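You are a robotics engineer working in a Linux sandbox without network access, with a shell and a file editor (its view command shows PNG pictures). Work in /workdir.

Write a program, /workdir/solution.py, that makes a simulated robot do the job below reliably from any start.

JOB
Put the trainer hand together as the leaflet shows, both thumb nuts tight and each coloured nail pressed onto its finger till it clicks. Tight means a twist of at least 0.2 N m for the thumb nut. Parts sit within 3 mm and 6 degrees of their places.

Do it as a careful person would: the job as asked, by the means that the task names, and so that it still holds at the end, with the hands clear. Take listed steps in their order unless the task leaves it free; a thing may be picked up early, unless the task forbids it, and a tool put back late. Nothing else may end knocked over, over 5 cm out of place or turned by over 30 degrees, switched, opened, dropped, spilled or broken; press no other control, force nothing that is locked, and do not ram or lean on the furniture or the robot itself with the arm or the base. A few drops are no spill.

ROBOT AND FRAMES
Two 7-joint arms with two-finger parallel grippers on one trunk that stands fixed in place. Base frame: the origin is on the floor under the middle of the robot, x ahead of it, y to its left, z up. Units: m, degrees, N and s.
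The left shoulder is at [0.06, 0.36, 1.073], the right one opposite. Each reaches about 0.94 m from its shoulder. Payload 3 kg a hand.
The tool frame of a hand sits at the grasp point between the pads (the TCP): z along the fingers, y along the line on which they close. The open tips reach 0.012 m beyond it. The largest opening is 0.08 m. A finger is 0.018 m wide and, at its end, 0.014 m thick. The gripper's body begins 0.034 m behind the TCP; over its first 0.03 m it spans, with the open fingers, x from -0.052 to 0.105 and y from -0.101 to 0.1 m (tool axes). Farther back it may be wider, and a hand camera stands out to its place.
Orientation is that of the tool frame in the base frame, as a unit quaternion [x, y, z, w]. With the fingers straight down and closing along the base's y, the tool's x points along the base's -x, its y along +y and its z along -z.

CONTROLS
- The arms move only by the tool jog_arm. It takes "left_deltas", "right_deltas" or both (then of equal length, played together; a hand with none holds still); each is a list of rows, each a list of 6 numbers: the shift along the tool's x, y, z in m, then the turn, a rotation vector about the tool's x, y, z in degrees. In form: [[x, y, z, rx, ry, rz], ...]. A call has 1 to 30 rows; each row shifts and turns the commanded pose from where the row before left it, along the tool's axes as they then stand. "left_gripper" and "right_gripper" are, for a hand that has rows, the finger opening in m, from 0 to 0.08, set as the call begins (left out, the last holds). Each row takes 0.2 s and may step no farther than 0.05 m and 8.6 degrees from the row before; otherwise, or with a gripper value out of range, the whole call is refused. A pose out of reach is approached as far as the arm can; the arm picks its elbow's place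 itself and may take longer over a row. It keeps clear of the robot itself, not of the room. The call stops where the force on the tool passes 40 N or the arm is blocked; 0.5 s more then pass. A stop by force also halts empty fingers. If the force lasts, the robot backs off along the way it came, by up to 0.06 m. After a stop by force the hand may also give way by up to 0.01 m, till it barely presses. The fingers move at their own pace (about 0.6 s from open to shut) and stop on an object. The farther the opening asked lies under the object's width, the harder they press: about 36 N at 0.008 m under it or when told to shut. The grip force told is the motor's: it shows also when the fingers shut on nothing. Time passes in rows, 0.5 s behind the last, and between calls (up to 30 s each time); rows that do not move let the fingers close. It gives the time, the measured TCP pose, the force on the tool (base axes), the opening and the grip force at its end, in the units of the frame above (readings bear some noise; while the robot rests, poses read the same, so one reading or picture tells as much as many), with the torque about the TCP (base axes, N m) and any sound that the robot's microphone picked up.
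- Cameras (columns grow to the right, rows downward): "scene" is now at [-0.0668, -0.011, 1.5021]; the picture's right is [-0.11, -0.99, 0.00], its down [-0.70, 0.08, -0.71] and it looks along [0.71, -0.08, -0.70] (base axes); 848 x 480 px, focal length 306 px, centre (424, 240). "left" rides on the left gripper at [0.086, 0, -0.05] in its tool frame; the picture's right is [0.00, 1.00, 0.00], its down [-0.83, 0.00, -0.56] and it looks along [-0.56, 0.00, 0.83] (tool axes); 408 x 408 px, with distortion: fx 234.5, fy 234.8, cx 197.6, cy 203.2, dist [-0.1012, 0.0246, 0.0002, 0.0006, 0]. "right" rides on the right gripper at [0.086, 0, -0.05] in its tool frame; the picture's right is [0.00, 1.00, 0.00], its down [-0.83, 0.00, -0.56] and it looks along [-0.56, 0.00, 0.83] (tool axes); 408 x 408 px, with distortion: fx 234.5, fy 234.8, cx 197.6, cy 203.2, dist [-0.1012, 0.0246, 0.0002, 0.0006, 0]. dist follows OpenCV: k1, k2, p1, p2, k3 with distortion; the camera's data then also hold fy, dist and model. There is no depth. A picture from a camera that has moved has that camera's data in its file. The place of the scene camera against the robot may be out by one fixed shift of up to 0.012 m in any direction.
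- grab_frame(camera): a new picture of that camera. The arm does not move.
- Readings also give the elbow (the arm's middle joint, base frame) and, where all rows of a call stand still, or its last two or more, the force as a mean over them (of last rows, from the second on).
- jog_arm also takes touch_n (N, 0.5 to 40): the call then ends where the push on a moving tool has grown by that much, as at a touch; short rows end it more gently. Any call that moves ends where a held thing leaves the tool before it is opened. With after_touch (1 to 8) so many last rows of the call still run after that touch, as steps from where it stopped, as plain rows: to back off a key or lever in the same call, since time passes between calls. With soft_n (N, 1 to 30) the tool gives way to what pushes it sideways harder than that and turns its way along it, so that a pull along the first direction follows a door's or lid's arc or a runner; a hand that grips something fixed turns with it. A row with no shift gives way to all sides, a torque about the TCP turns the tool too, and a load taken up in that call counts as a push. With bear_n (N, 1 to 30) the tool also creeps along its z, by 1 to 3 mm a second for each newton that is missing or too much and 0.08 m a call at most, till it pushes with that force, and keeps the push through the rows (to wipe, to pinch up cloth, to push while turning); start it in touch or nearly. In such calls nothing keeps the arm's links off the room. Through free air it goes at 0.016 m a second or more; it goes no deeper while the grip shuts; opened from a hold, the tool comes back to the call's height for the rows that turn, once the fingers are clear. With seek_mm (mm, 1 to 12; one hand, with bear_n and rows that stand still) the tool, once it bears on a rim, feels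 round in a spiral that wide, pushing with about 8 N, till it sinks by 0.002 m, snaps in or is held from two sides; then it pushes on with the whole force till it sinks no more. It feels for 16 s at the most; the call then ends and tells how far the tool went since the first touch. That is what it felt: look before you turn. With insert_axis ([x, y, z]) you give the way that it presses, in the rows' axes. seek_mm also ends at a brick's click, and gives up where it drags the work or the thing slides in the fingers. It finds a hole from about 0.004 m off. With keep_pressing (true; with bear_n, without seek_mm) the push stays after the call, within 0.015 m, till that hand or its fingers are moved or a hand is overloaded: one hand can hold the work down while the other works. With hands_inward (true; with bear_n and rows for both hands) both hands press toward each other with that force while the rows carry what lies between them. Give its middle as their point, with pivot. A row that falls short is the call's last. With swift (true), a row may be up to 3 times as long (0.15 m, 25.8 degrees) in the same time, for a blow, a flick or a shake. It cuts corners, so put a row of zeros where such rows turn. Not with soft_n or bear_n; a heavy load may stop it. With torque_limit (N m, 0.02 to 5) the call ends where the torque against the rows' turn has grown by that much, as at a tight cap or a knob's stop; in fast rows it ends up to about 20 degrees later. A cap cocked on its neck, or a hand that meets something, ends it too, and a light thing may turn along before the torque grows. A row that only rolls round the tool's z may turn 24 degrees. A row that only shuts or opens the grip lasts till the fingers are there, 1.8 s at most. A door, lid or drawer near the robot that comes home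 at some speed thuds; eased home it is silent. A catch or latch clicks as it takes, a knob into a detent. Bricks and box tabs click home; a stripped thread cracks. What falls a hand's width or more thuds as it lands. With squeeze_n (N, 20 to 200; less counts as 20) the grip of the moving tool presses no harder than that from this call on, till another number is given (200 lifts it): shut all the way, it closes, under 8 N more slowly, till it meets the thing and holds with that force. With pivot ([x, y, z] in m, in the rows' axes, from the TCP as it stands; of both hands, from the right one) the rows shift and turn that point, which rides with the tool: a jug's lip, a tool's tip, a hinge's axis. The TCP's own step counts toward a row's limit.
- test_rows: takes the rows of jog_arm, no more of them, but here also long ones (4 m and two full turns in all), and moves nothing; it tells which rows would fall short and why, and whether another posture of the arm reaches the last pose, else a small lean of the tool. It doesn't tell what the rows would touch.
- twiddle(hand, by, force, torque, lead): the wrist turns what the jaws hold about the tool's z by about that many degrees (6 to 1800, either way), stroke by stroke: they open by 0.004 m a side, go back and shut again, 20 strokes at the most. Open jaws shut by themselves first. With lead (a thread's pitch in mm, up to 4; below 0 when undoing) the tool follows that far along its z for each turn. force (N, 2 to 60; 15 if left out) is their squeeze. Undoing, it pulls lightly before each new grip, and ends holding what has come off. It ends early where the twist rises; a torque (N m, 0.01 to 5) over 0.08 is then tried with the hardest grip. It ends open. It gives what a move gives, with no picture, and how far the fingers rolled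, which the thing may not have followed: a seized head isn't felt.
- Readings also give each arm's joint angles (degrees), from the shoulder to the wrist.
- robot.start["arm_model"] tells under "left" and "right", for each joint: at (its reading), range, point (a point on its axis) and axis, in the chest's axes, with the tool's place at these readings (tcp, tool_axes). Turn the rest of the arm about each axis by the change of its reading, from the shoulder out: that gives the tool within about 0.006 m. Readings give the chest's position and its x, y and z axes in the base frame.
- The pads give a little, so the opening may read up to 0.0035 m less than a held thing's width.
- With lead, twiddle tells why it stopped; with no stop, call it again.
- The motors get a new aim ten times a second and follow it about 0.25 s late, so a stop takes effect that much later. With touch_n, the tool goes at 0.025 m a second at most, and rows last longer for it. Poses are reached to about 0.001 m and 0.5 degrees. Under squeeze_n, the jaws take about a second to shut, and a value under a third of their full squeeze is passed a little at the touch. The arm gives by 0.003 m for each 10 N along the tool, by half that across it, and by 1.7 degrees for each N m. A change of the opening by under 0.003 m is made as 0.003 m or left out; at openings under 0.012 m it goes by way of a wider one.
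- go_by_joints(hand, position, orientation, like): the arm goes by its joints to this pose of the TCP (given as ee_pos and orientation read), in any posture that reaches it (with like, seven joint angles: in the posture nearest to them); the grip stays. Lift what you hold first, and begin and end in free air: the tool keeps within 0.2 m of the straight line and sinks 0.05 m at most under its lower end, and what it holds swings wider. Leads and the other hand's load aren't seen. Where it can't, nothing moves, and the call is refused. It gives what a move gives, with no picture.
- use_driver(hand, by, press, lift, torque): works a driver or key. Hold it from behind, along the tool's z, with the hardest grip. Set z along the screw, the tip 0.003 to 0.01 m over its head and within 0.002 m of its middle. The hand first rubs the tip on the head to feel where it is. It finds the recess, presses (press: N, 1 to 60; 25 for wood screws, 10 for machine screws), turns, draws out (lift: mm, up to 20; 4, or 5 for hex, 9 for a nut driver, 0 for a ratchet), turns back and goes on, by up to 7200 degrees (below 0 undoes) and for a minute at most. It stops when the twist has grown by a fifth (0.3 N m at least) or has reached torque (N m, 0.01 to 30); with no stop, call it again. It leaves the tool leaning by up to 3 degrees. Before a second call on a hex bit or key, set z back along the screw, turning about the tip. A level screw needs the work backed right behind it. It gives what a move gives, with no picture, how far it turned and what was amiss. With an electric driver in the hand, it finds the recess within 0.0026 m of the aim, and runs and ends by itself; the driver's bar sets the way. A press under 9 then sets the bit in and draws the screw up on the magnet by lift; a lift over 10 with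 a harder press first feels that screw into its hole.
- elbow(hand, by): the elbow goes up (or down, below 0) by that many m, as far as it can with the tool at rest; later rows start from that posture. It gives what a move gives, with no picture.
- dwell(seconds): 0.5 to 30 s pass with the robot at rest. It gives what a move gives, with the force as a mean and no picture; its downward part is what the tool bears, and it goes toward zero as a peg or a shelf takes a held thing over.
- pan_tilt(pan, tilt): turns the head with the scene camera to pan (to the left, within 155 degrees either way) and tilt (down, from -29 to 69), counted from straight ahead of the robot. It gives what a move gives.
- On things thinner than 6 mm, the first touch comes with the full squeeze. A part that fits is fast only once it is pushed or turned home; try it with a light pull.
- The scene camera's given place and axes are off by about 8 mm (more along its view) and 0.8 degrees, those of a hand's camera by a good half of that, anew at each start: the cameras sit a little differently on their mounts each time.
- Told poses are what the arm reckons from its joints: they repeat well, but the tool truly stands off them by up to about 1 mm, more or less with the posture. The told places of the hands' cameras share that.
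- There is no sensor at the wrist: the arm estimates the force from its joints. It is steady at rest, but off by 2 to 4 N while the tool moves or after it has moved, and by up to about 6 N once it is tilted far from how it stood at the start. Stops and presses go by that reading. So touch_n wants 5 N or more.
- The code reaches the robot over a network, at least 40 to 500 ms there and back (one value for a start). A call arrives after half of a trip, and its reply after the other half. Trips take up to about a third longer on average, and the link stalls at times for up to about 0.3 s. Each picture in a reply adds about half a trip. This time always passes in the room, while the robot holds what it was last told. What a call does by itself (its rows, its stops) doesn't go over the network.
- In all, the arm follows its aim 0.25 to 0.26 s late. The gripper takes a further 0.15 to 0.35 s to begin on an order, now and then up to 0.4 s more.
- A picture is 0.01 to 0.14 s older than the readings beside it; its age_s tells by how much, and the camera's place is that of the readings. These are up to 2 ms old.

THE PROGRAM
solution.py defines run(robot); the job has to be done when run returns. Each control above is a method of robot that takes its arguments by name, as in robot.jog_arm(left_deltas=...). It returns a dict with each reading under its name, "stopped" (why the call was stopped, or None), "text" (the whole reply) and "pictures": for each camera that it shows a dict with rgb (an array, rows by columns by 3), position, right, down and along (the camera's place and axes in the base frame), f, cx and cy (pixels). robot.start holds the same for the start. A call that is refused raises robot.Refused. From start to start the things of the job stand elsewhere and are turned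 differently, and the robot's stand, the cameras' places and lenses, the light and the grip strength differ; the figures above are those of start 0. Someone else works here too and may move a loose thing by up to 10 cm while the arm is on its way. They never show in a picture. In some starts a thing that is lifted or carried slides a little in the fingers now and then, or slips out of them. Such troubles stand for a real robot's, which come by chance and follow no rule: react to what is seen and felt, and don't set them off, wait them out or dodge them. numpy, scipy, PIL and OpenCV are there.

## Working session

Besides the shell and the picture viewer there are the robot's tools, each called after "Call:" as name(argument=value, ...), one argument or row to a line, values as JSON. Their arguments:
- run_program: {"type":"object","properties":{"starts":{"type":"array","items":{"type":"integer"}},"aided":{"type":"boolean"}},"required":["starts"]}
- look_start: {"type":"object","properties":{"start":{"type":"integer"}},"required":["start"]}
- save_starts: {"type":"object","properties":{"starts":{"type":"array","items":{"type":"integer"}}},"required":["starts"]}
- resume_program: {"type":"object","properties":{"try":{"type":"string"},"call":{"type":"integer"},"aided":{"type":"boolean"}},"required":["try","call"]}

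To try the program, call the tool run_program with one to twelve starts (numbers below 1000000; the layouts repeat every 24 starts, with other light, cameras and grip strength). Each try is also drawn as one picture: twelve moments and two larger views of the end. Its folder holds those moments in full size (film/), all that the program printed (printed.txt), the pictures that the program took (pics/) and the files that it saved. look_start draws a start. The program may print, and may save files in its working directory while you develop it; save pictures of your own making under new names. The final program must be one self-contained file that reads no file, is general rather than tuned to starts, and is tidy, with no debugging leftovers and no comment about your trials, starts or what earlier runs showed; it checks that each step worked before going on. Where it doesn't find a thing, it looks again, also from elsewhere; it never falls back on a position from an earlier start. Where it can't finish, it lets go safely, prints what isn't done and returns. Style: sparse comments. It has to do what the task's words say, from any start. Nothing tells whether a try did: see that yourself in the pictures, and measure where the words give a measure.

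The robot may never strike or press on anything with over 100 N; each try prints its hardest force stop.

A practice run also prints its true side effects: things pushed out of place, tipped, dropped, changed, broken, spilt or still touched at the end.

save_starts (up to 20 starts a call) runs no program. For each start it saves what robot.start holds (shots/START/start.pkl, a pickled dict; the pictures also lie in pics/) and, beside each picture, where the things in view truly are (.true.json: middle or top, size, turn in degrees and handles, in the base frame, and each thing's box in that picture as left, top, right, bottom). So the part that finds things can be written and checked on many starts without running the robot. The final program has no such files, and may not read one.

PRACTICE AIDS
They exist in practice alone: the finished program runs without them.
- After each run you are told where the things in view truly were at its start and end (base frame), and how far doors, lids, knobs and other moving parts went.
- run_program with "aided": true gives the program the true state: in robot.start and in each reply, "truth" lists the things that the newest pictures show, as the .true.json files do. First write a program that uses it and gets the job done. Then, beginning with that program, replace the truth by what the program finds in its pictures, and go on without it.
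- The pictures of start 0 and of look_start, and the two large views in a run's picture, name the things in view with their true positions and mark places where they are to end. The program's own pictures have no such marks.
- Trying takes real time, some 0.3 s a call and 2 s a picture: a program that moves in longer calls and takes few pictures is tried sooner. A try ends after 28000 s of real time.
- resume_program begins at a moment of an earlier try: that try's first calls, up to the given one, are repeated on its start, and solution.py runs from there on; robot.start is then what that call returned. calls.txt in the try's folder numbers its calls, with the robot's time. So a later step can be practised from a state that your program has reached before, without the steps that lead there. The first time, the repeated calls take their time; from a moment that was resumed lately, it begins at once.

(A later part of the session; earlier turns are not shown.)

```bash
cd /workdir; cat src/70_job.py
```

```text
# ---------------------------------------------------------------- the job

# Where to feel for a pin, in mm along and across the finger.
PIN_SPOTS = [(0, 0), (1.4, 0), (-1.4, 0), (0, 1.2), (0, -1.2)]


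class Job(Workplace):

    def pick(self, hold):
        """Takes a part, after a last look at it, and lifts it clear."""
        arm, part = hold.arm, hold.part
        part.tried.append(hold.G)
        views = self.sight(arm, backed_off(hold.start, 0.028), part.T[:3, 3] if part.host else None, hold.opening)
        others = self.scene.around(part.centre, part.shape, part)
        upright = np.abs(part.T[2, :3])
        sigma = sigmas(2 - (1.3 if len(views) > 1 else 1.9) * upright, 0.1 + 2 * upright)
        fit = Fit([(part.shape, ALONE)], part.T, views, sigma, CLOSE, others)
        shift = put(fit.T, part.shape.centre) - part.centre
        if fit.count > 40 and (fit.score < 0.35 or np.linalg.norm(shift) > 0.005):
            raise Trouble(f'the {part.name} has moved')
        start = fit.T @ inv(part.T) @ hold.start
        self.grasp(hold, raised(start, -shift[2]))
        hold.G = hold.G @ exp(log(inv(start) @ arm.at) * (1, 0, 1, 0, 1, 0))  # the pads set the rest right
        arm.load, part.last, part.T = hold, part.centre, None
        if arm.go(raised(arm.aim, 0.015), step=0.005, touch_n=15):
            part.T, part.fast = fit.T, part.is_nail
            self.let_go(arm, hold.opening)
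            raise Trouble(f'the {part.name} is caught')

    def grasp(self, hold, T):
        arm = hold.arm
        if self.lower(arm, T, backed_off(T, 0.008)) > 0.002:
            arm.fly(backed_off(arm.aim, 0.03))
            raise Trouble(f'something is in the way of the jaws at the {hold.part.name}')
        arm.set_jaws(0)
        if not hold.width - 0.0045 < arm.gap < hold.width + 0.002:
            self.let_go(arm, hold.opening)
            raise Trouble(f'the jaws shut badly on the {hold.part.name}')

    def lower(self, arm, goal, *through, step=0.003):
        """Goes down by touch and leaves the tool unloaded; tells how far above the goal it was stopped."""
        free = arm.force[2]
        stopped = through and arm.go(*through, step=0.005, touch_n=8) or arm.go(goal, step=step, touch_n=7)
        short = arm.at[2, 3] - goal[2, 3] if stopped else 0
        if stopped:
            self.ease(arm, free)
        return short

    def ease(self, arm, free, spare=0.0007):
        rise = 0.0003 * max(arm.force[2] - free, 0) + spare
        if rise > 0.0006:
            arm.go(raised(arm.aim, rise))

    def press(self, arm, force, free, floor):
        """Presses straight down, step by step, until something clicks or the force is reached."""
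        clicks = arm.clicks
        for _ in range(18):
            lack = force - (arm.force[2] - free)
            if arm.clicks > clicks or lack < 1 or arm.at[2, 3] < floor:
                return
            if arm.go(raised(arm.aim, -np.clip(lack / 3000, 0.0008, 0.0025)), rest=2):
                return

    def let_go(self, arm, opening):
        arm.load = None
        arm.set_jaws(opening)
        arm.fly(backed_off(arm.aim, 0.025), step=0.02)

    def look_in_hand(self, hold, view):
        """Measures how the part sits in the jaws; it takes a clearly better fit to believe that it has slid."""
        shape, closing = hold.part.shape, np.abs(hold.G[:3, 1])
        others, best = self.scene.around(hold.arm.at[:3, 3], shape), None
        for mm, degrees, reaches in ((0.3, 0.5, CLOSE[1:]), (1.5, 5, CLOSE), (5, 6, (12, 8) + CLOSE)):
            sigma = sigmas(mm - (mm - 0.3) * closing, (0.7 if hold.square else 5) + degrees * closing)
            fit = Fit([(shape, ALONE)], inv(hold.G), [view], sigma, reaches, others, put(hold.G, 0.008 * Z), held=True)
            if best is None or fit.score > best.score + (0.03 if best.count > 105 else 0.04 + 7 / max(best.count, 30)):
                best = fit
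        if best.score > 0.45:
            hold.G = inv(best.T)

    def plan(self, part, T=None):
        """The best way to take a part straight to its place, if there is one, and all holds on it."""
        relief = self.relief(part)
        part = part if T is None else part.put_at(T)
        options = [holds(arm, part, relief) for arm in self.arms]
        ways = [best_release(held, self.scene.base, relief) for held in options]
        return min(filter(None, ways), key=lambda way: way[1].cost, default=None), sorted(sum(options, []), key=lambda hold: hold.cost)

    def bring(self, part):
        """Takes a part to its place, or else makes it easier to take."""
        scene, relief = self.scene, self.relief(part)
        way, options = self.plan(part)
        nudge = None if way or (options and part.nudged) else roll_over(scene, self.arms, part, relief)
        if len(part.tried) > 2 or not (nudge or options):
            nudge = draw_clear(scene, self.arms, part, relief) or nudge
        elif not (nudge or way) and options[0].cost > 14:
            nudge = draw_clear(scene, self.arms, part, relief, options[0].cost - 4)
        part.nudged = bool(nudge)
        if nudge:
            self.nudge(part, nudge)
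        elif way:
            if self.gauge is not way[0].arm:
                self.check_base(way[0].arm)
            self.pick(way[0])
            self.place(*way)
        elif options:
            hold = self.best_to_right(options)
            self.pick(hold)
            if not hold.square:
                self.look_in_hand(hold, hold.arm.look())
            self.put_down(self.hand_over(hold) if needs_turning(hold) else hold)
        else:
            raise Lost(f'the jaws cannot get at the {part.name}')

    def nudge(self, part, nudge):
        arm = nudge.arm
        self.travel(arm, raised(nudge.start, 0.012), 0)
        arm.go(raised(nudge.start, -0.003), step=0.002, touch_n=5)
        arm.go(pose(nudge.shift) @ arm.aim, step=0.003, bear_n=5)
        part.T, part.tried = nudge.result, []
        arm.fly(raised(arm.aim, 0.025))

    def best_to_right(self, options):
        """The hold from which a part is best turned upright."""
        options = sorted(options, key=lambda hold: hold.cost + (20 if needs_turning(hold) else 0.12 * max(lean(hold.G) - 23, 0)))
        weighed = set()
        for hold in options:
            kind = (hold.arm.side, *np.round(hold.G[:2, 3] / 0.004), *np.round(hold.G[:2, 0] * 2))
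            if kind not in weighed and (not needs_turning(hold) or counter_hold(hold, self.other(hold.arm))):
                return hold
            weighed.add(kind)
        return options[0]

    def hand_over(self, hold):
        """The other arm takes the part from its top."""
        giver, taker = hold.arm, self.other(hold.arm)
        self.travel(giver, giving_pose(giver))
        self.look_in_hand(hold, giver.look())
        counter = counter_hold(hold, taker)
        if counter is None:
            return hold
        T = giver.at @ inv(hold.G) @ counter.G
        self.travel(taker, T @ pose((0, 0, -0.08)), counter.width + 0.016, alone=False)
        if not taker.go(T, step=0.01, touch_n=10) or apart(taker.at, T)[0] < 0.003:
            taker.set_jaws(0)
        if counter.width - 0.0045 < taker.gap < counter.width + 0.002:
            hold, leaving, opening = counter, giver, hold.width + 0.016
        else:
            leaving, opening = taker, counter.width + 0.016
        leaving.load, hold.arm.load = None, hold
        leaving.set_jaws(opening)
        leaving.fly(leaving.aim @ pose((0, 0, -0.08)), step=0.02)
        hold.part.last = hold.arm.at[:3, 3]
        return hold

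    def put_down(self, hold):
        """Leaves a held part on free ground, if possible where it can then be taken straight to its place."""
        arm, part, scene, relief = hold.arm, hold.part, self.scene, self.relief()
        near = put(scene.base, part.seat[:3, 3])
        for upright, margin in ((True, 8), (False, 20), (False, 8)):
            ways = put_downs(hold, flat_places(scene, relief, part.shape, margin), relief, near, upright)
            if ways:
                break
        else:
            raise Trouble(f'there is no room to put the {part.name} down')
        best, weighed = (np.inf, ways[0]), []
        for way in ways if upright else []:
            if len(weighed) < 24 and way[0].cost + 2 < best[0] and all(np.abs(way[1] - T).max() > 0.045 for T in weighed):
                weighed.append(way[1])
                onward = self.plan(part, way[1])[0]
                best = min(best, (way[0].cost + onward[1].cost if onward else np.inf, way), key=lambda pair: pair[0])
        release, place = best[1]
        T = release.goal @ hold.G
        self.travel(arm, raised(T, 0.014))
        self.lower(arm, T)
        part.T, part.tried = place, []
        self.let_go(arm, hold.width + release.play)

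    def take_aim(self, hold, T):
        """Measures a held part and its seat from T; tells whether the seat is about where it was."""
        arm, part, scene = hold.arm, hold.part, self.scene
        views = self.sight(arm, T, put(scene.base, part.seat[:3, 3]) if part.host else None)
        part.last = arm.at[:3, 3]
        self.look_in_hand(hold, views[-1])
        held = cv2.dilate(views[-1].cover([(part.shape.solids, arm.at @ inv(hold.G))]), np.ones((9, 9), np.uint8))
        for view in views:
            view.open[held > 0] = 0
        if part.host:
            return self.track_host(part, views)
        fit = scene.fit_base(views, sigmas((2, 2, 0.1), (0.02, 0.02, 1)))
        return fit.count < 100 or fit.score > 0.25

    def place(self, hold, release):
        """Puts a held part onto its stud or pin, or drops it onto its peg from just above."""
        arm, part, scene = hold.arm, hold.part, self.scene
        spots, checked = list(PIN_SPOTS) if part.is_finger else [(0, 0)] * 2, False
        for _ in range(len(spots) + 3):
            hover, before = max(part.entry + 0.006 - release.goal[2, 3], 0.004), hold.G
            T = scene.base @ part.seat @ release.goal @ hold.G
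            if not self.take_aim(hold, raised(T, 0.028 if part.host else hover)) and not checked:
                self.check_base(self.other(arm))
                checked = True
                continue
            distance, angle = apart(before, hold.G)
            if distance > 0.002 or angle > 3 or checked:
                way = best_release([hold], scene.base, self.relief())
                if way is None:
                    break
                hover, release = max(hover + release.goal[2, 3] - way[1].goal[2, 3], 0.004), way[1]
            T = scene.base @ part.seat @ flat(*spots.pop(0), 0) @ release.goal @ hold.G
            if part.is_nail:
                arm.poise(T)
            else:
                self.travel(arm, raised(T, hover))
            if part.is_nail or self.thread(hold, T, hover):
                part.T, part.tried = scene.base @ raised(part.seat, THREAD * MM * (part.shape is NUT)), []
                return self.let_go(arm, hold.width + release.play)
            arm.go(raised(T, hover), step=0.005)
            if not spots:
                break
        self.put_down(hold)

    def thread(self, hold, T, hover):
        """Lowers a held part; tells whether its hole has found the stud or pin."""
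        arm, free = hold.arm, hold.arm.force[2]
        short = self.lower(arm, T)
        if hold.part.is_finger:
            return max(short, arm.at[2, 3] - T[2, 3]) < 0.0012
        if short > 0.002:
            arm.jog([STILL] * 2, bear_n=8, seek_mm=4, insert_axis=(-arm.aim[2, :3]).tolist())
            self.ease(arm, free, max(T[2, 3] - arm.at[2, 3], 0.0007))
        return arm.at[2, 3] < T[2, 3] + max(hover - 0.010, 0.0025)

    def press_home(self, nail):
        """Presses on a nail that lies on its peg with the shut jaws; tells whether it clicked."""
        touch = wipe(self.arms, nail, np.zeros(3), nail.T, self.relief(nail))
        if touch is None:
            return False
        arm, clicks = touch.arm, touch.arm.clicks
        self.travel(arm, raised(touch.start, 0.012), 0)
        arm.go(raised(touch.start, 0.003), rest=3)
        self.press(arm, 32, arm.force[2], touch.start[2, 3] - 0.008)
        arm.go(raised(touch.start, 0.025), step=0.01)
        arm.resync()
        return arm.clicks > clicks

    def tighten(self, nut):
        """Runs a nut down its stud; tells whether it came tight."""
        scene = self.scene
        height = max((inv(scene.base @ nut.seat) @ nut.T)[2, 3], 0)

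        def grip(arm, tilt):
            middle = put(scene.base @ nut.seat, (height + 0.0087) * Z)
            yaw = heading(middle - arm.shoulder) - 45 * arm.sign
            return pose(middle) @ leaned(arm, middle, tilt, yaw) @ pose((0, 0, -0.0083 + tilt * 0.00008))

        stances = [(arm, tilt) for tilt in range(0, 25, 2) for arm in (self.active, self.other(self.active))]
        arm, tilt = next(((arm, tilt) for arm, tilt in stances if arm.reaches(grip(arm, tilt), 0.003)), (None, 0))
        if arm is None:
            raise Lost(f'the {nut.name} is out of reach')
        if self.gauge is not arm:
            self.check_base(arm)
        T = grip(arm, tilt)
        self.travel(arm, raised(T, 0.016), 0.038)
        if self.lower(arm, T) > 0.003:
            raise Trouble(f'something is in the way of the jaws at the {nut.name}')
        tight, floor = False, T[2, 3] - height - 0.0018
        for _ in range(5):
            turns = (arm.at[2, 3] - floor) / MM
            if tight or turns < 0.3:
                break
            stopped = arm.call('twiddle', hand=arm.side, by=float(min(360 * turns, 1800)), force=15, torque=0.33, lead=1)
            tight = 'torque asked' in (stopped or '')
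            arm.resync()
        nut.T = scene.base @ raised(nut.seat, max(arm.at[2, 3] - floor - 0.0018, 0))
        self.let_go(arm, 0.038)
        return tight

    def misplacement(self, part):
        """How far a part is off its seat: sideways and upward in m, tilted and turned in degrees."""
        off = inv(self.scene.base @ part.seat) @ part.T
        shifts = [put(off, k * part.shape.centre) - k * part.shape.centre for k in range(3 if part.is_finger else 2)]
        headings = heading(np.array([off, inv(self.scene.base @ part.drawn) @ part.T])[:, :3, 0])
        twist = min(np.abs(wrap(headings - spin)).max() for spin in part.shape.spins)
        return max(np.hypot(*shift[:2]) for shift in shifts[:2]), max(shift[2] for shift in shifts), lean(off @ DOWN), twist

    def is_on(self, part):
        """Whether a part sits on its stud, pin or peg, though it may not be fast yet."""
        if part.shape is NUT:
            limits = 0.0048, 0.011, 40, 180
        elif part.is_nail:
            limits = (0.004, 0.005, 25, 10) if part.fast else (0.0018, 0.004, 9, 4.5)
        else:
            limits = 0.0045, 0.003, 25 if part.is_finger else 7, 5
        return bool(np.all(np.less(self.misplacement(part), limits)))

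    def settle(self, part):
        part.placed, part.mounted = levelled(inv(self.scene.base) @ part.T, part.drawn[2, 3]), True

    def review(self, part):
        """Measures a mounted part anew; it counts as loose again if it has left its place."""
        part.mounted, part.T = False, self.scene.base @ part.placed
        if self.confirm(part) and self.is_on(part):
            self.settle(part)

    def mount(self, part):
        """Gets one part into its place, and sees that it is."""
        pressed = False
        for _ in range(10):
            try:
                self.locate(part)
                if not self.is_on(part) or (pressed and not part.fast):
                    part.fast = pressed = False
                    self.bring(part)
                elif part.shape is NUT and not (part.fast and self.misplacement(part)[1] < 0.003):
                    part.fast = self.tighten(part)
                elif part.is_nail and not part.fast:
                    part.fast, pressed = self.press_home(part), True
                else:
                    return self.settle(part)
            except Trouble as trouble:
                print(trouble)
                self.recover()

    def recover(self, tries=3):
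        """Frees the arms and puts down what they still hold."""
        try:
            for arm in self.arms:
                if apart(arm.aim, arm.home)[0] > 0.02:
                    arm.go(raised(arm.aim, 0.02), step=0.01)
            for arm in self.arms:
                if np.abs(arm.joints[[0, 2, 4]]).max() > 130 and not arm.go(raised(arm.aim, max(0.95 - arm.aim[2, 3], 0)), step=0.02):
                    arm.unwind()
            for arm in self.arms:
                if arm.load and self.gauge is None:
                    self.check_base(self.other(arm))
                if arm.load:
                    self.put_down(arm.load)
        except Trouble:
            if tries == 1:
                raise
            self.recover(tries - 1)

    def draw_base_near(self):
        """Slides the base by a cradle until the upright tool reaches its studs and finger tips."""
        scene = self.scene
        for _ in range(4):
            shift = base_shift(scene, self.arms)
            if np.linalg.norm(shift) < 0.008:
                return
            relief, middle, options = self.relief(), put(scene.base, BASE.extras[0].centre), []
            for pin, angle, length, _, _ in DIGITS.values():
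                cradle = Part('base', CRADLE, flat(*pin, 0, angle) @ flat(length - CRADLE_FROM_TIP, 0, 0))
                cradle.T = scene.base @ cradle.seat
                lever = abs(np.cross(cradle.centre - middle, unit(shift))[2])
                options += [(hold.cost + lever / 0.008, hold) for arm in self.arms for hold in holds(arm, cradle, relief)
                            if hold.square and arm.reaches(pose(shift) @ hold.start)]
            if not options:
                return
            hold = min(options, key=lambda pair: pair[0])[1]
            arm, known = hold.arm, scene.base
            try:
                self.check_base(arm)
                if apart(known, scene.base)[0] > 0.005:
                    continue
                T = scene.base @ inv(known) @ hold.start
                self.travel(arm, backed_off(T, 0.028), hold.opening)
                self.grasp(hold, T)
                arm.go(pose(shift) @ T, step=0.008, touch_n=25)
                scene.base = pose((arm.at[:3, 3] - T[:3, 3]) * (1, 1, 0)) @ scene.base
                self.let_go(arm, hold.opening)
            except Trouble as trouble:
                print(trouble)
                self.recover()
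            self.check_base(arm)

    def do_step(self, parts):
        """Mounts the parts of one of the leaflet's steps; tells whether all are in place."""
        for _ in range(3):
            for part in parts:
                try:
                    if not part.mounted:
                        self.mount(part)
                except Lost as loss:
                    print(loss)
            for part in parts:
                try:
                    if part.mounted and (part.is_finger or part.is_nail):
                        self.review(part)
                except Trouble as trouble:
                    print(trouble)
                    self.recover()
            if all(part.mounted for part in parts):
                return True
        return False

    def assemble(self):
        self.survey()
        self.draw_base_near()
        for step in self.scene.steps:
            if not self.do_step(step):
                return
        for nail in self.scene.steps[-1]:
            self.review(nail.host)

    def leave(self):
        """Sets down what is still held and takes both hands away."""
        for arm in self.arms:
            try:
                if arm.load:
                    opening = arm.load.width + 0.008
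                    self.lower(arm, raised(arm.aim, TABLE - arm.aim[2, 3]), step=0.005)
                    self.let_go(arm, opening)
                self.travel(arm, arm.home, alone=False)
            except Trouble as trouble:
                print(trouble)
                arm.go(raised(arm.aim, 0.08), step=0.02)


def run(robot):
    job = Job(robot)
    try:
        job.assemble()
    except (Trouble, Lost, robot.Refused) as reason:
        print('Stopped:', reason)
    job.leave()
    left = [part.name for part in job.scene.parts if not part.mounted]
    print('Not done: ' + ', '.join(left) if left else 'The trainer hand is together.')
```

```bash
cd /workdir; cat src/60_moves.py; cat src/32_scene.py
```

```text
# ---------------------------------------------------------------- moving and looking

OVERVIEW = [((0.75, 0.06), 0.36, 0), ((0.78, 0.33), 0.30, 45), ((0.76, 0.30), 0.33, 0), ((0.78, 0.30), 0.30, -60)]
FURTHER = [((0.66, 0.12), 0.25, 60), ((0.84, 0.10), 0.25, -45), ((0.66, 0.42), 0.25, -30), ((0.84, 0.45), 0.25, 30)]


@functools.lru_cache(maxsize=None)
def envelope(shape):
    return lattice(*np.c_[shape.corners.min(0), shape.corners.max(0)].ravel() / MM, 7)


def backed_off(T, distance):
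    """A tool pose moved upward within the planes of its pads."""
    return pose(distance * unit(Z - T[2, 1] * T[:3, 1])) @ T


class Workplace:
    """The two arms over the table. gauge is the one whose camera measured the base last."""

    def __init__(self, robot):
        self.arms = [Arm(robot, 'left'), Arm(robot, 'right')]
        self.scene = Scene()
        self.active, self.gauge = self.arms[1], None

    def other(self, arm):
        return self.arms[arm is self.arms[0]]

    def nearest(self, point):
        return min(self.arms, key=lambda arm: np.linalg.norm(arm.shoulder - point) - 0.04 * (arm is self.active))

    def relief(self, *without):
        return Relief(self.scene.things(*without), [(part.shape, part.T) for part in without if part.T is not None])

    def room(self, arm, path, relief, opening=None):
        """How far the tool, with what it holds, could sink at each pose."""
        room = np.min([relief.tool_room(path, gap, 6) for gap in np.linspace(arm.gap, arm.gap if opening is None else opening, 3)], 0)
        if arm.load:
            room = np.minimum(room, relief.room(path @ inv(arm.load.G), envelope(arm.load.part.shape), 6))
        return room

    def travel(self, arm, goal, opening=None, alone=True):
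        """Goes to a pose in free air, up and over whatever is in the way."""
        if alone:
            self.park(self.other(arm))
            self.active = arm
        path = np.array([arm.aim] + arm.between(arm.aim, goal, 0.008, 2.5))
        room = self.room(arm, path, self.relief(), opening)
        lack = np.clip(apart(arm.aim, goal)[0] / 4, 0.008, 0.022) - room
        height = (path[:, 2, 3] + lack).max() if lack.max() > 0 else 0
        step = 0.03 if arm.load else 0.045
        if height > arm.aim[2, 3] + MM:
            arm.fly(raised(arm.aim, height - arm.aim[2, 3]), step=step)
        over = [raised(goal, height - goal[2, 3])] if height > goal[2, 3] + MM else []
        arm.fly(*over, goal, step=step, opening=opening)

    def park(self, arm):
        if apart(arm.aim, arm.home)[0] > 0.02:
            self.travel(arm, arm.home, alone=False)
            if np.abs(arm.joints - HOME_JOINTS).max() > 18:
                arm.unwind()

    def shoot(self, arm, target, distance, sideways=0, yaw=None):
        """A list of one view of the target, or of none where the arm has no place to look from."""
        relief, yaw = self.relief(), heading(target - arm.shoulder) if yaw is None else yaw
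        for far, tilt in sorted(itertools.product((1, 1.2, 1.45, 1.8), (0, 8, 16, 24, 32)), key=lambda p: p[0] + p[1] / 60):
            T = arm.facing(leaned(arm, target, tilt, yaw), target, distance * far, sideways)
            if arm.reaches(T, 0.004) and relief.tool_room(T[None], 0.08, 6)[0] > 0.012:
                self.travel(arm, T, 0.08)
                return [arm.look()]
        return []

    def shoot_pair(self, arm, target, distance, yaw=None):
        first = 16 if put(inv(arm.aim), target)[1] > 0 else -16
        return self.shoot(arm, target, distance, first, yaw) + self.shoot(arm, target, distance, -first, yaw)

    def sight(self, arm, T, point=None, opening=None):
        """Goes to T and looks, first from over the point if one is given.

        The tool is turned as at T, so that the camera errs alike where a part is taken and where it is placed.
        """
        views = []
        if point is not None:
            stands = sorted(itertools.product((0.1, 0.115, 0.13, 0.15), (26, 18, 10, 2)), key=lambda p: p[0] - p[1] / 400)
            poses = np.array([arm.facing(T, point, distance, 0, upward) for distance, upward in stands])
            for over in poses[arm.reaches(poses, 0.004) & (self.room(arm, poses, self.relief(), opening) > 0.01)][:1]:
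                self.travel(arm, over, opening)
                views.append(arm.look())
        self.travel(arm, T, opening)
        return views + [arm.look()]

    def sweep(self, arm, stations):
        return [view for (x, y), distance, yaw in stations
                for view in self.shoot(arm, np.array([x, y * arm.sign, TABLE + 0.01]), distance, yaw=yaw * arm.sign)]

    def base_middle(self):
        return put(self.scene.base, np.array([-15, -55, 30]) * MM)

    def track_base(self, views):
        """Refines the base's pose; tells whether it is still about where it was."""
        scene = self.scene
        fit = scene.fit_base(views, sigmas((4, 4, 0.2), (0.03, 0.03, 2)))
        if fit.score < 0.36 or fit.count < 80:
            return False
        scene.base = levelled(fit.T, TABLE)
        self.gauge = next(arm for arm in self.arms if arm.eye is views[0].eye)
        return True

    def track_host(self, part, views):
        """Refines where the part's host sits, as these views show it; tells whether it is still about there."""
        scene, host = self.scene, part.host
        T = scene.base @ levelled(host.placed, host.drawn[2, 3])
        others = scene.around(put(T, host.shape.centre), host.shape, host)
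        fit = Fit([(host.shape, ALONE)], T, views, sigmas((2, 2, 0.7), (0.05, 0.05, 1.5)), CLOSE, others)
        if fit.score > 0.4:
            host.placed = inv(scene.base) @ fit.T
        return fit.score > 0.4

    def check_base(self, arm):
        views = self.shoot_pair(arm, self.base_middle(), 0.18)
        if self.track_base(views):
            return
        for stations in (OVERVIEW[:1], FURTHER[:2]):
            views += self.sweep(arm, stations)
            if self.scene.find_base(views) and self.track_base(self.shoot_pair(arm, self.base_middle(), 0.18)):
                return
        raise Trouble('the base is not to be seen')

    def calibrate(self, views):
        """Finds how the camera sits on its hand, from views of the base all round."""
        fit = Fit([(BASE, ALONE)], self.scene.base, views, sigmas((20, 20, 0.3), (0.1, 0.1, 10)), (14, 10, 7) + CLOSE, mounts=True)
        if fit.score > 0.45:
            self.scene.base = fit.T
        else:
            views[0].eye.mount = np.eye(4)
        return fit.score > 0.45

    def get_to_know(self, arm):
        """Calibrates an arm's camera; gives the views for that, and those of its half of the table."""
        wide = self.sweep(arm, OVERVIEW[:1])
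        arm.eye.white = white_of(wide[0])
        wide[0].refresh()
        for more in ([], FURTHER[:1], FURTHER[1:2]):
            wide += self.sweep(arm, more)
            if self.scene.find_base(wide):
                close = [view for yaw, distance in ((-130, 0.22), (-65, 0.2), (0, 0.17), (55, 0.2))
                         for view in self.shoot(arm, self.base_middle(), distance, yaw=yaw * arm.sign)]
                if self.calibrate(wide[-1:] + close):
                    return wide[-1:] + close, wide + self.sweep(arm, OVERVIEW[1:])
                wide = []
        raise Trouble('the base was not found')

    def feel_table(self, arm):
        """Touches free, flat ground to learn how far off the arm's heights are."""
        places = flat_places(self.scene, self.relief(), PROBE)
        spot = min(places[places[:, 2, 3] < TABLE + MM, :3, 3], key=lambda p: np.hypot(p[0] - 0.68, p[1] - 0.2 * arm.sign))
        touching = pose(spot + 0.0124 * Z) @ DOWN
        self.travel(arm, raised(touching, 0.012), 0)
        if arm.go(raised(touching, -0.008), step=0.002, touch_n=6):
            shift = pose((0, 0, touching[2, 3] - arm.at[2, 3]))
            if abs(shift[2, 3]) < 0.005:
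                arm.eye.datum, arm.aim = shift @ arm.eye.datum, shift @ arm.aim
        arm.fly(raised(arm.aim, 0.04))

    def survey(self):
        scene = self.scene
        rounds = {arm: self.get_to_know(arm) for arm in self.arms}
        views = [view for _, wide in rounds.values() for view in wide]
        for view in views:
            view.refresh()
        scene.edge = front_edge(views)
        if scene.edge is None:
            scene.edge = np.array([0, put(scene.base, BASE.corners)[:, 0].min() - 0.03])
        scene.find_parts(views, scene.parts)
        scene.find_boards(views)
        for arm in self.arms[::-1]:
            self.feel_table(arm)
            self.calibrate(rounds[arm][0])

    def inspect(self, part, swing=0):
        """Measures a part closely where it is thought to be; tells whether it is there."""
        scene, centre, shape = self.scene, part.centre, part.shape
        on_base = np.linalg.norm(centre - put(scene.base @ part.seat, shape.centre)) < 0.012
        arm = self.active if on_base else self.nearest(centre)
        views = self.shoot_pair(arm, centre, 0.11 + 0.9 * shape.radius, heading(centre - arm.shoulder) - swing * arm.sign)
        if on_base and views and not self.track_base(views):
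            known = scene.base
            self.check_base(arm)
            if apart(known, scene.base)[0] > 0.005:
                part.T = scene.base @ inv(known) @ part.T
                return self.inspect(part, swing)
        expected, part.last, part.T = part.T, centre, None
        if not views:
            return False
        others = scene.around(centre, shape)
        fit = judge(shape, expected, views, others, CLOSE)
        if not on_base or fit.score < 0.6 or part.is_nail:
            rival = examine(shape, centre, heading(expected[:3, 0]), views, others, (9, 6) + CLOSE[1:])
            rival = examine(shape, put(rival.T, shape.centre), heading(rival.T[:3, 0]), views, others, CLOSE[1:])
            if rival.merit > fit.merit + 0.1 * on_base:
                fit = rival
        if (fit.score < 0.4) if on_base else (fit.score < 0.5 or fit.area < 60):
            return False
        owner = part
        for kin in scene.parts:
            if kin.family == part.family and kin.shape is not shape and not kin.mounted and not on_base:
                rival = judge(kin.shape, fit.T @ pose(owner.shape.centre - kin.shape.centre), views, others, CLOSE)
                if rival.merit > fit.merit + 0.03:
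                    owner, fit = kin, rival
        if owner is not part:
            part.T = owner.T
        owner.T = fit.T
        if on_base and part.is_nail:
            self.track_host(part, views)
        return owner is part

    def confirm(self, part):
        """Looks for a part where it is thought to be, from two sides if need be."""
        expected = part.T
        for swing in (0, 80):
            part.T = expected if part.T is None else part.T
            if self.inspect(part, swing):
                return True
        return False

    def locate(self, part):
        """Finds a part: where it was, around there, on the whole table, and from further places."""
        scene = self.scene
        if part.T is not None and self.confirm(part):
            return
        views = []
        for scope in ('near', OVERVIEW, FURTHER):
            if scope != 'near':
                views += [view for arm in sorted(self.arms, key=lambda arm: arm is not self.active) for view in self.sweep(arm, scope)]
                scene.find_base(views)
                scene.find_boards(views)
                self.gauge = None
            elif part.last is not None:
                views += self.shoot_pair(self.nearest(part.last), np.r_[part.last[:2], TABLE + 0.02], 0.25)
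            if views:
                scene.find_parts(views, [p for p in scene.parts if not p.mounted and (p.T is None or p is part or scope is FURTHER)])
                if part.T is not None and self.confirm(part):
                    return
        raise Lost(f'the {part.name} is nowhere to be seen')


class Part:
    """drawn is its place by the leaflet and placed where it came to sit, both in the frame of the base.

    entry is how far above its place it meets its stud or pin, host the part that carries that pin.
    T is its pose while it is loose, last where it was when that got lost, fast whether it is screwed or clicked on.
    """

    def __init__(self, name, shape, drawn, entry=0, host=None):
        self.name, self.shape, self.drawn, self.entry, self.host = name, shape, drawn, entry * MM, host
        self.placed, self.T, self.last = drawn, None, None
        self.mounted, self.fast, self.nudged, self.tried = False, False, False, []
        self.is_finger, self.is_nail = shape in FINGERS.values(), shape in NAILS.values()

    def put_at(self, T):
        twin = copy.copy(self)
        twin.T, twin.tried = T, []
        return twin

    @property
    def seat(self):
        """Where it has to go as its host sits."""
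        if self.host is None:
            return self.drawn
        T = self.host.placed @ inv(self.host.drawn) @ self.drawn
        return T if self.is_nail else pose(T[:3, 3], self.drawn[:3, :3])

    @property
    def centre(self):
        return put(self.T, self.shape.centre)

    @property
    def family(self):
        return self.shape.colour, self.is_finger


def kit():
    """The leaflet's steps in their order, each with its parts."""
    def on_studs(name, shape, z, stud=None):
        top = STUD_TOPS[1 if stud is None else stud] - (CUFF_DEPTH if shape is CUFF else 0)
        return Part(name, shape, flat(0, STUD_GAP * (stud or 0), z), top - z)

    palm, fingers, nails = on_studs('palm', PALM, PALM_Z), [], []
    for name, (pin, angle, length, half, colour) in DIGITS.items():
        finger = Part(name, FINGERS[length, half], flat(*pin, FINGER_Z, angle), PIN_TOP - FINGER_Z, palm)
        nails.append(Part(colour + ' nail', NAILS[colour], finger.drawn @ flat(length - NAIL_FROM_TIP, 0, BED_Z + 0.6), 2, finger))
        fingers.append(finger)
    return [[on_studs('cushion', CUSHION, CUSHION_Z)], [palm], fingers,
            [on_studs('back', BACK, BACK_Z)], [on_studs('cuff', CUFF, BACK_TOP - CUFF_DEPTH, 1)],
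            [on_studs('front nut', NUT, BACK_TOP, 0), on_studs('rear nut', NUT, BACK_TOP + 4.4, 1)], nails]


class Scene:
    """What is known of the table and the things on it."""

    def __init__(self):
        self.edge, self.base, self.boards = None, None, {}
        self.steps = kit()
        self.parts = [part for step in self.steps for part in step]

    def assembly(self, *without):
        return [(BASE, ALONE)] + [(part.shape, part.placed) for part in self.parts if part.mounted and part not in without]

    def loose(self, *without):
        return [(part.shape, part.T) for part in self.parts if part.T is not None and not part.mounted and part not in without]

    def things(self, *without):
        built = [] if self.base is None else [(shape, self.base @ seat) for shape, seat in self.assembly(*without)]
        return built + list(self.boards.items()) + self.loose(*without)

    def around(self, point, shape, *without):
        return [(s, T) for s, T in self.things(*without) if s.colour != 'board'
                and np.linalg.norm(put(T, s.centre) - point) < s.radius + shape.radius + 0.02]

    def top(self):
        return XS[:, None] > (np.polyval(self.edge, YS) - 0.01 if self.edge is not None else 0.55 + 0 * YS)

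    def on_table(self, points):
        """Which points lie safely within the table's edges."""
        x, y = points[..., 0], points[..., 1]
        span = np.vstack([put(T, shape.corners) for shape, T in [(BASE, self.base), *self.boards.items()]])[:, 1]
        return (x > np.polyval(self.edge, y) + 0.012) & (y > span.min() - 0.125) & (y < span.max() + 0.125)

    def fit_base(self, views, sigma):
        nails = [part for part in self.parts if part.mounted and part.is_nail]
        others = [(nail.shape, self.base @ nail.placed) for nail in nails] + self.loose()
        return Fit(self.assembly(*nails), self.base, views, sigma, CLOSE, others)

    def find_base(self, views):
        members = self.assembly()
        fits = [Fit(members, T, views, sigmas((20, 20, 8), (1, 1, 10)), (14, 10, 7, 5, 3, 2))
                for T in hunt(members, views, [TABLE], [], 4, self.top(), margin=6)]
        best = max(fits, key=lambda fit: fit.score, default=None)
        if best is None or best.score < 0.42:
            return False
        self.base = levelled(best.T, TABLE)
        return True

    def find_boards(self, views):
        for shape, side in zip(BOARDS, (1, -1)):
            where = self.top() & (side * (YS - self.base[1, 3]) > 0.15)
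            for T in hunt([(shape, ALONE)], views, [TABLE], [], 1, where, range(-120, -55, 4), 8):
                near = nearest_views(views, T[:3, 3], 4)
                others = [thing for thing in self.things() if thing[0] not in BOARDS]
                fit = Fit([(shape, ALONE)], T, near, sigmas((20, 20, 0.1), (0.01, 0.01, 10)), (14, 9, 5, 3, 2), others)
                if fit.score > 0.3 or shape not in self.boards:
                    self.boards[shape] = fit.T

    def weigh(self, part, T, centre, views, *without):
        near = nearest_views(views, centre)
        if near:
            fit = examine(part.shape, centre, heading(T[:3, 0]), near, self.around(centre, part.shape, *without), (9, 6, 4, 2.5, 1.8))
            if fit.score > 0.3 and fit.area > 60 and TABLE - 0.004 < put(fit.T, part.shape.centre)[2] < TABLE + 0.1:
                return fit
        return None

    def find_parts(self, views, wanted):
        """Looks for these parts all over the table, large ones first."""
        for part in wanted:
            part.T = None
        for part in sorted(wanted, key=lambda part: -part.shape.radius):
            yaws = [0] if part.shape is NUT else range(0, 360 if part.shape in (PALM, BACK) else 180, 12)
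            heights = TABLE + np.array([0.002, 0.018, 0.042])
            sites = hunt([(part.shape, ALONE)], views, heights, self.things(), 3, self.top(), yaws)
            fits = [self.weigh(part, T, put(T, part.shape.centre), views) for T in sites]
            best = max(filter(None, fits), key=lambda fit: fit.merit, default=None)
            if best:
                part.T = best.T
        for family in {part.family for part in wanted}:
            self.tell_apart([part for part in wanted if part.family == family], views)

    def tell_apart(self, parts, views):
        found = [part for part in parts if part.T is not None]
        if len({part.shape for part in parts}) < 2 or not found:
            return
        fits = [[self.weigh(part, site.T, site.centre, views, site) for site in found] for part in parts]
        for part in parts:
            part.T = None
        for i, j in zip(*linear_sum_assignment([[-fit.merit if fit else 0 for fit in row] for row in fits])):
            if fits[i][j]:
                parts[i].T = fits[i][j].T
```

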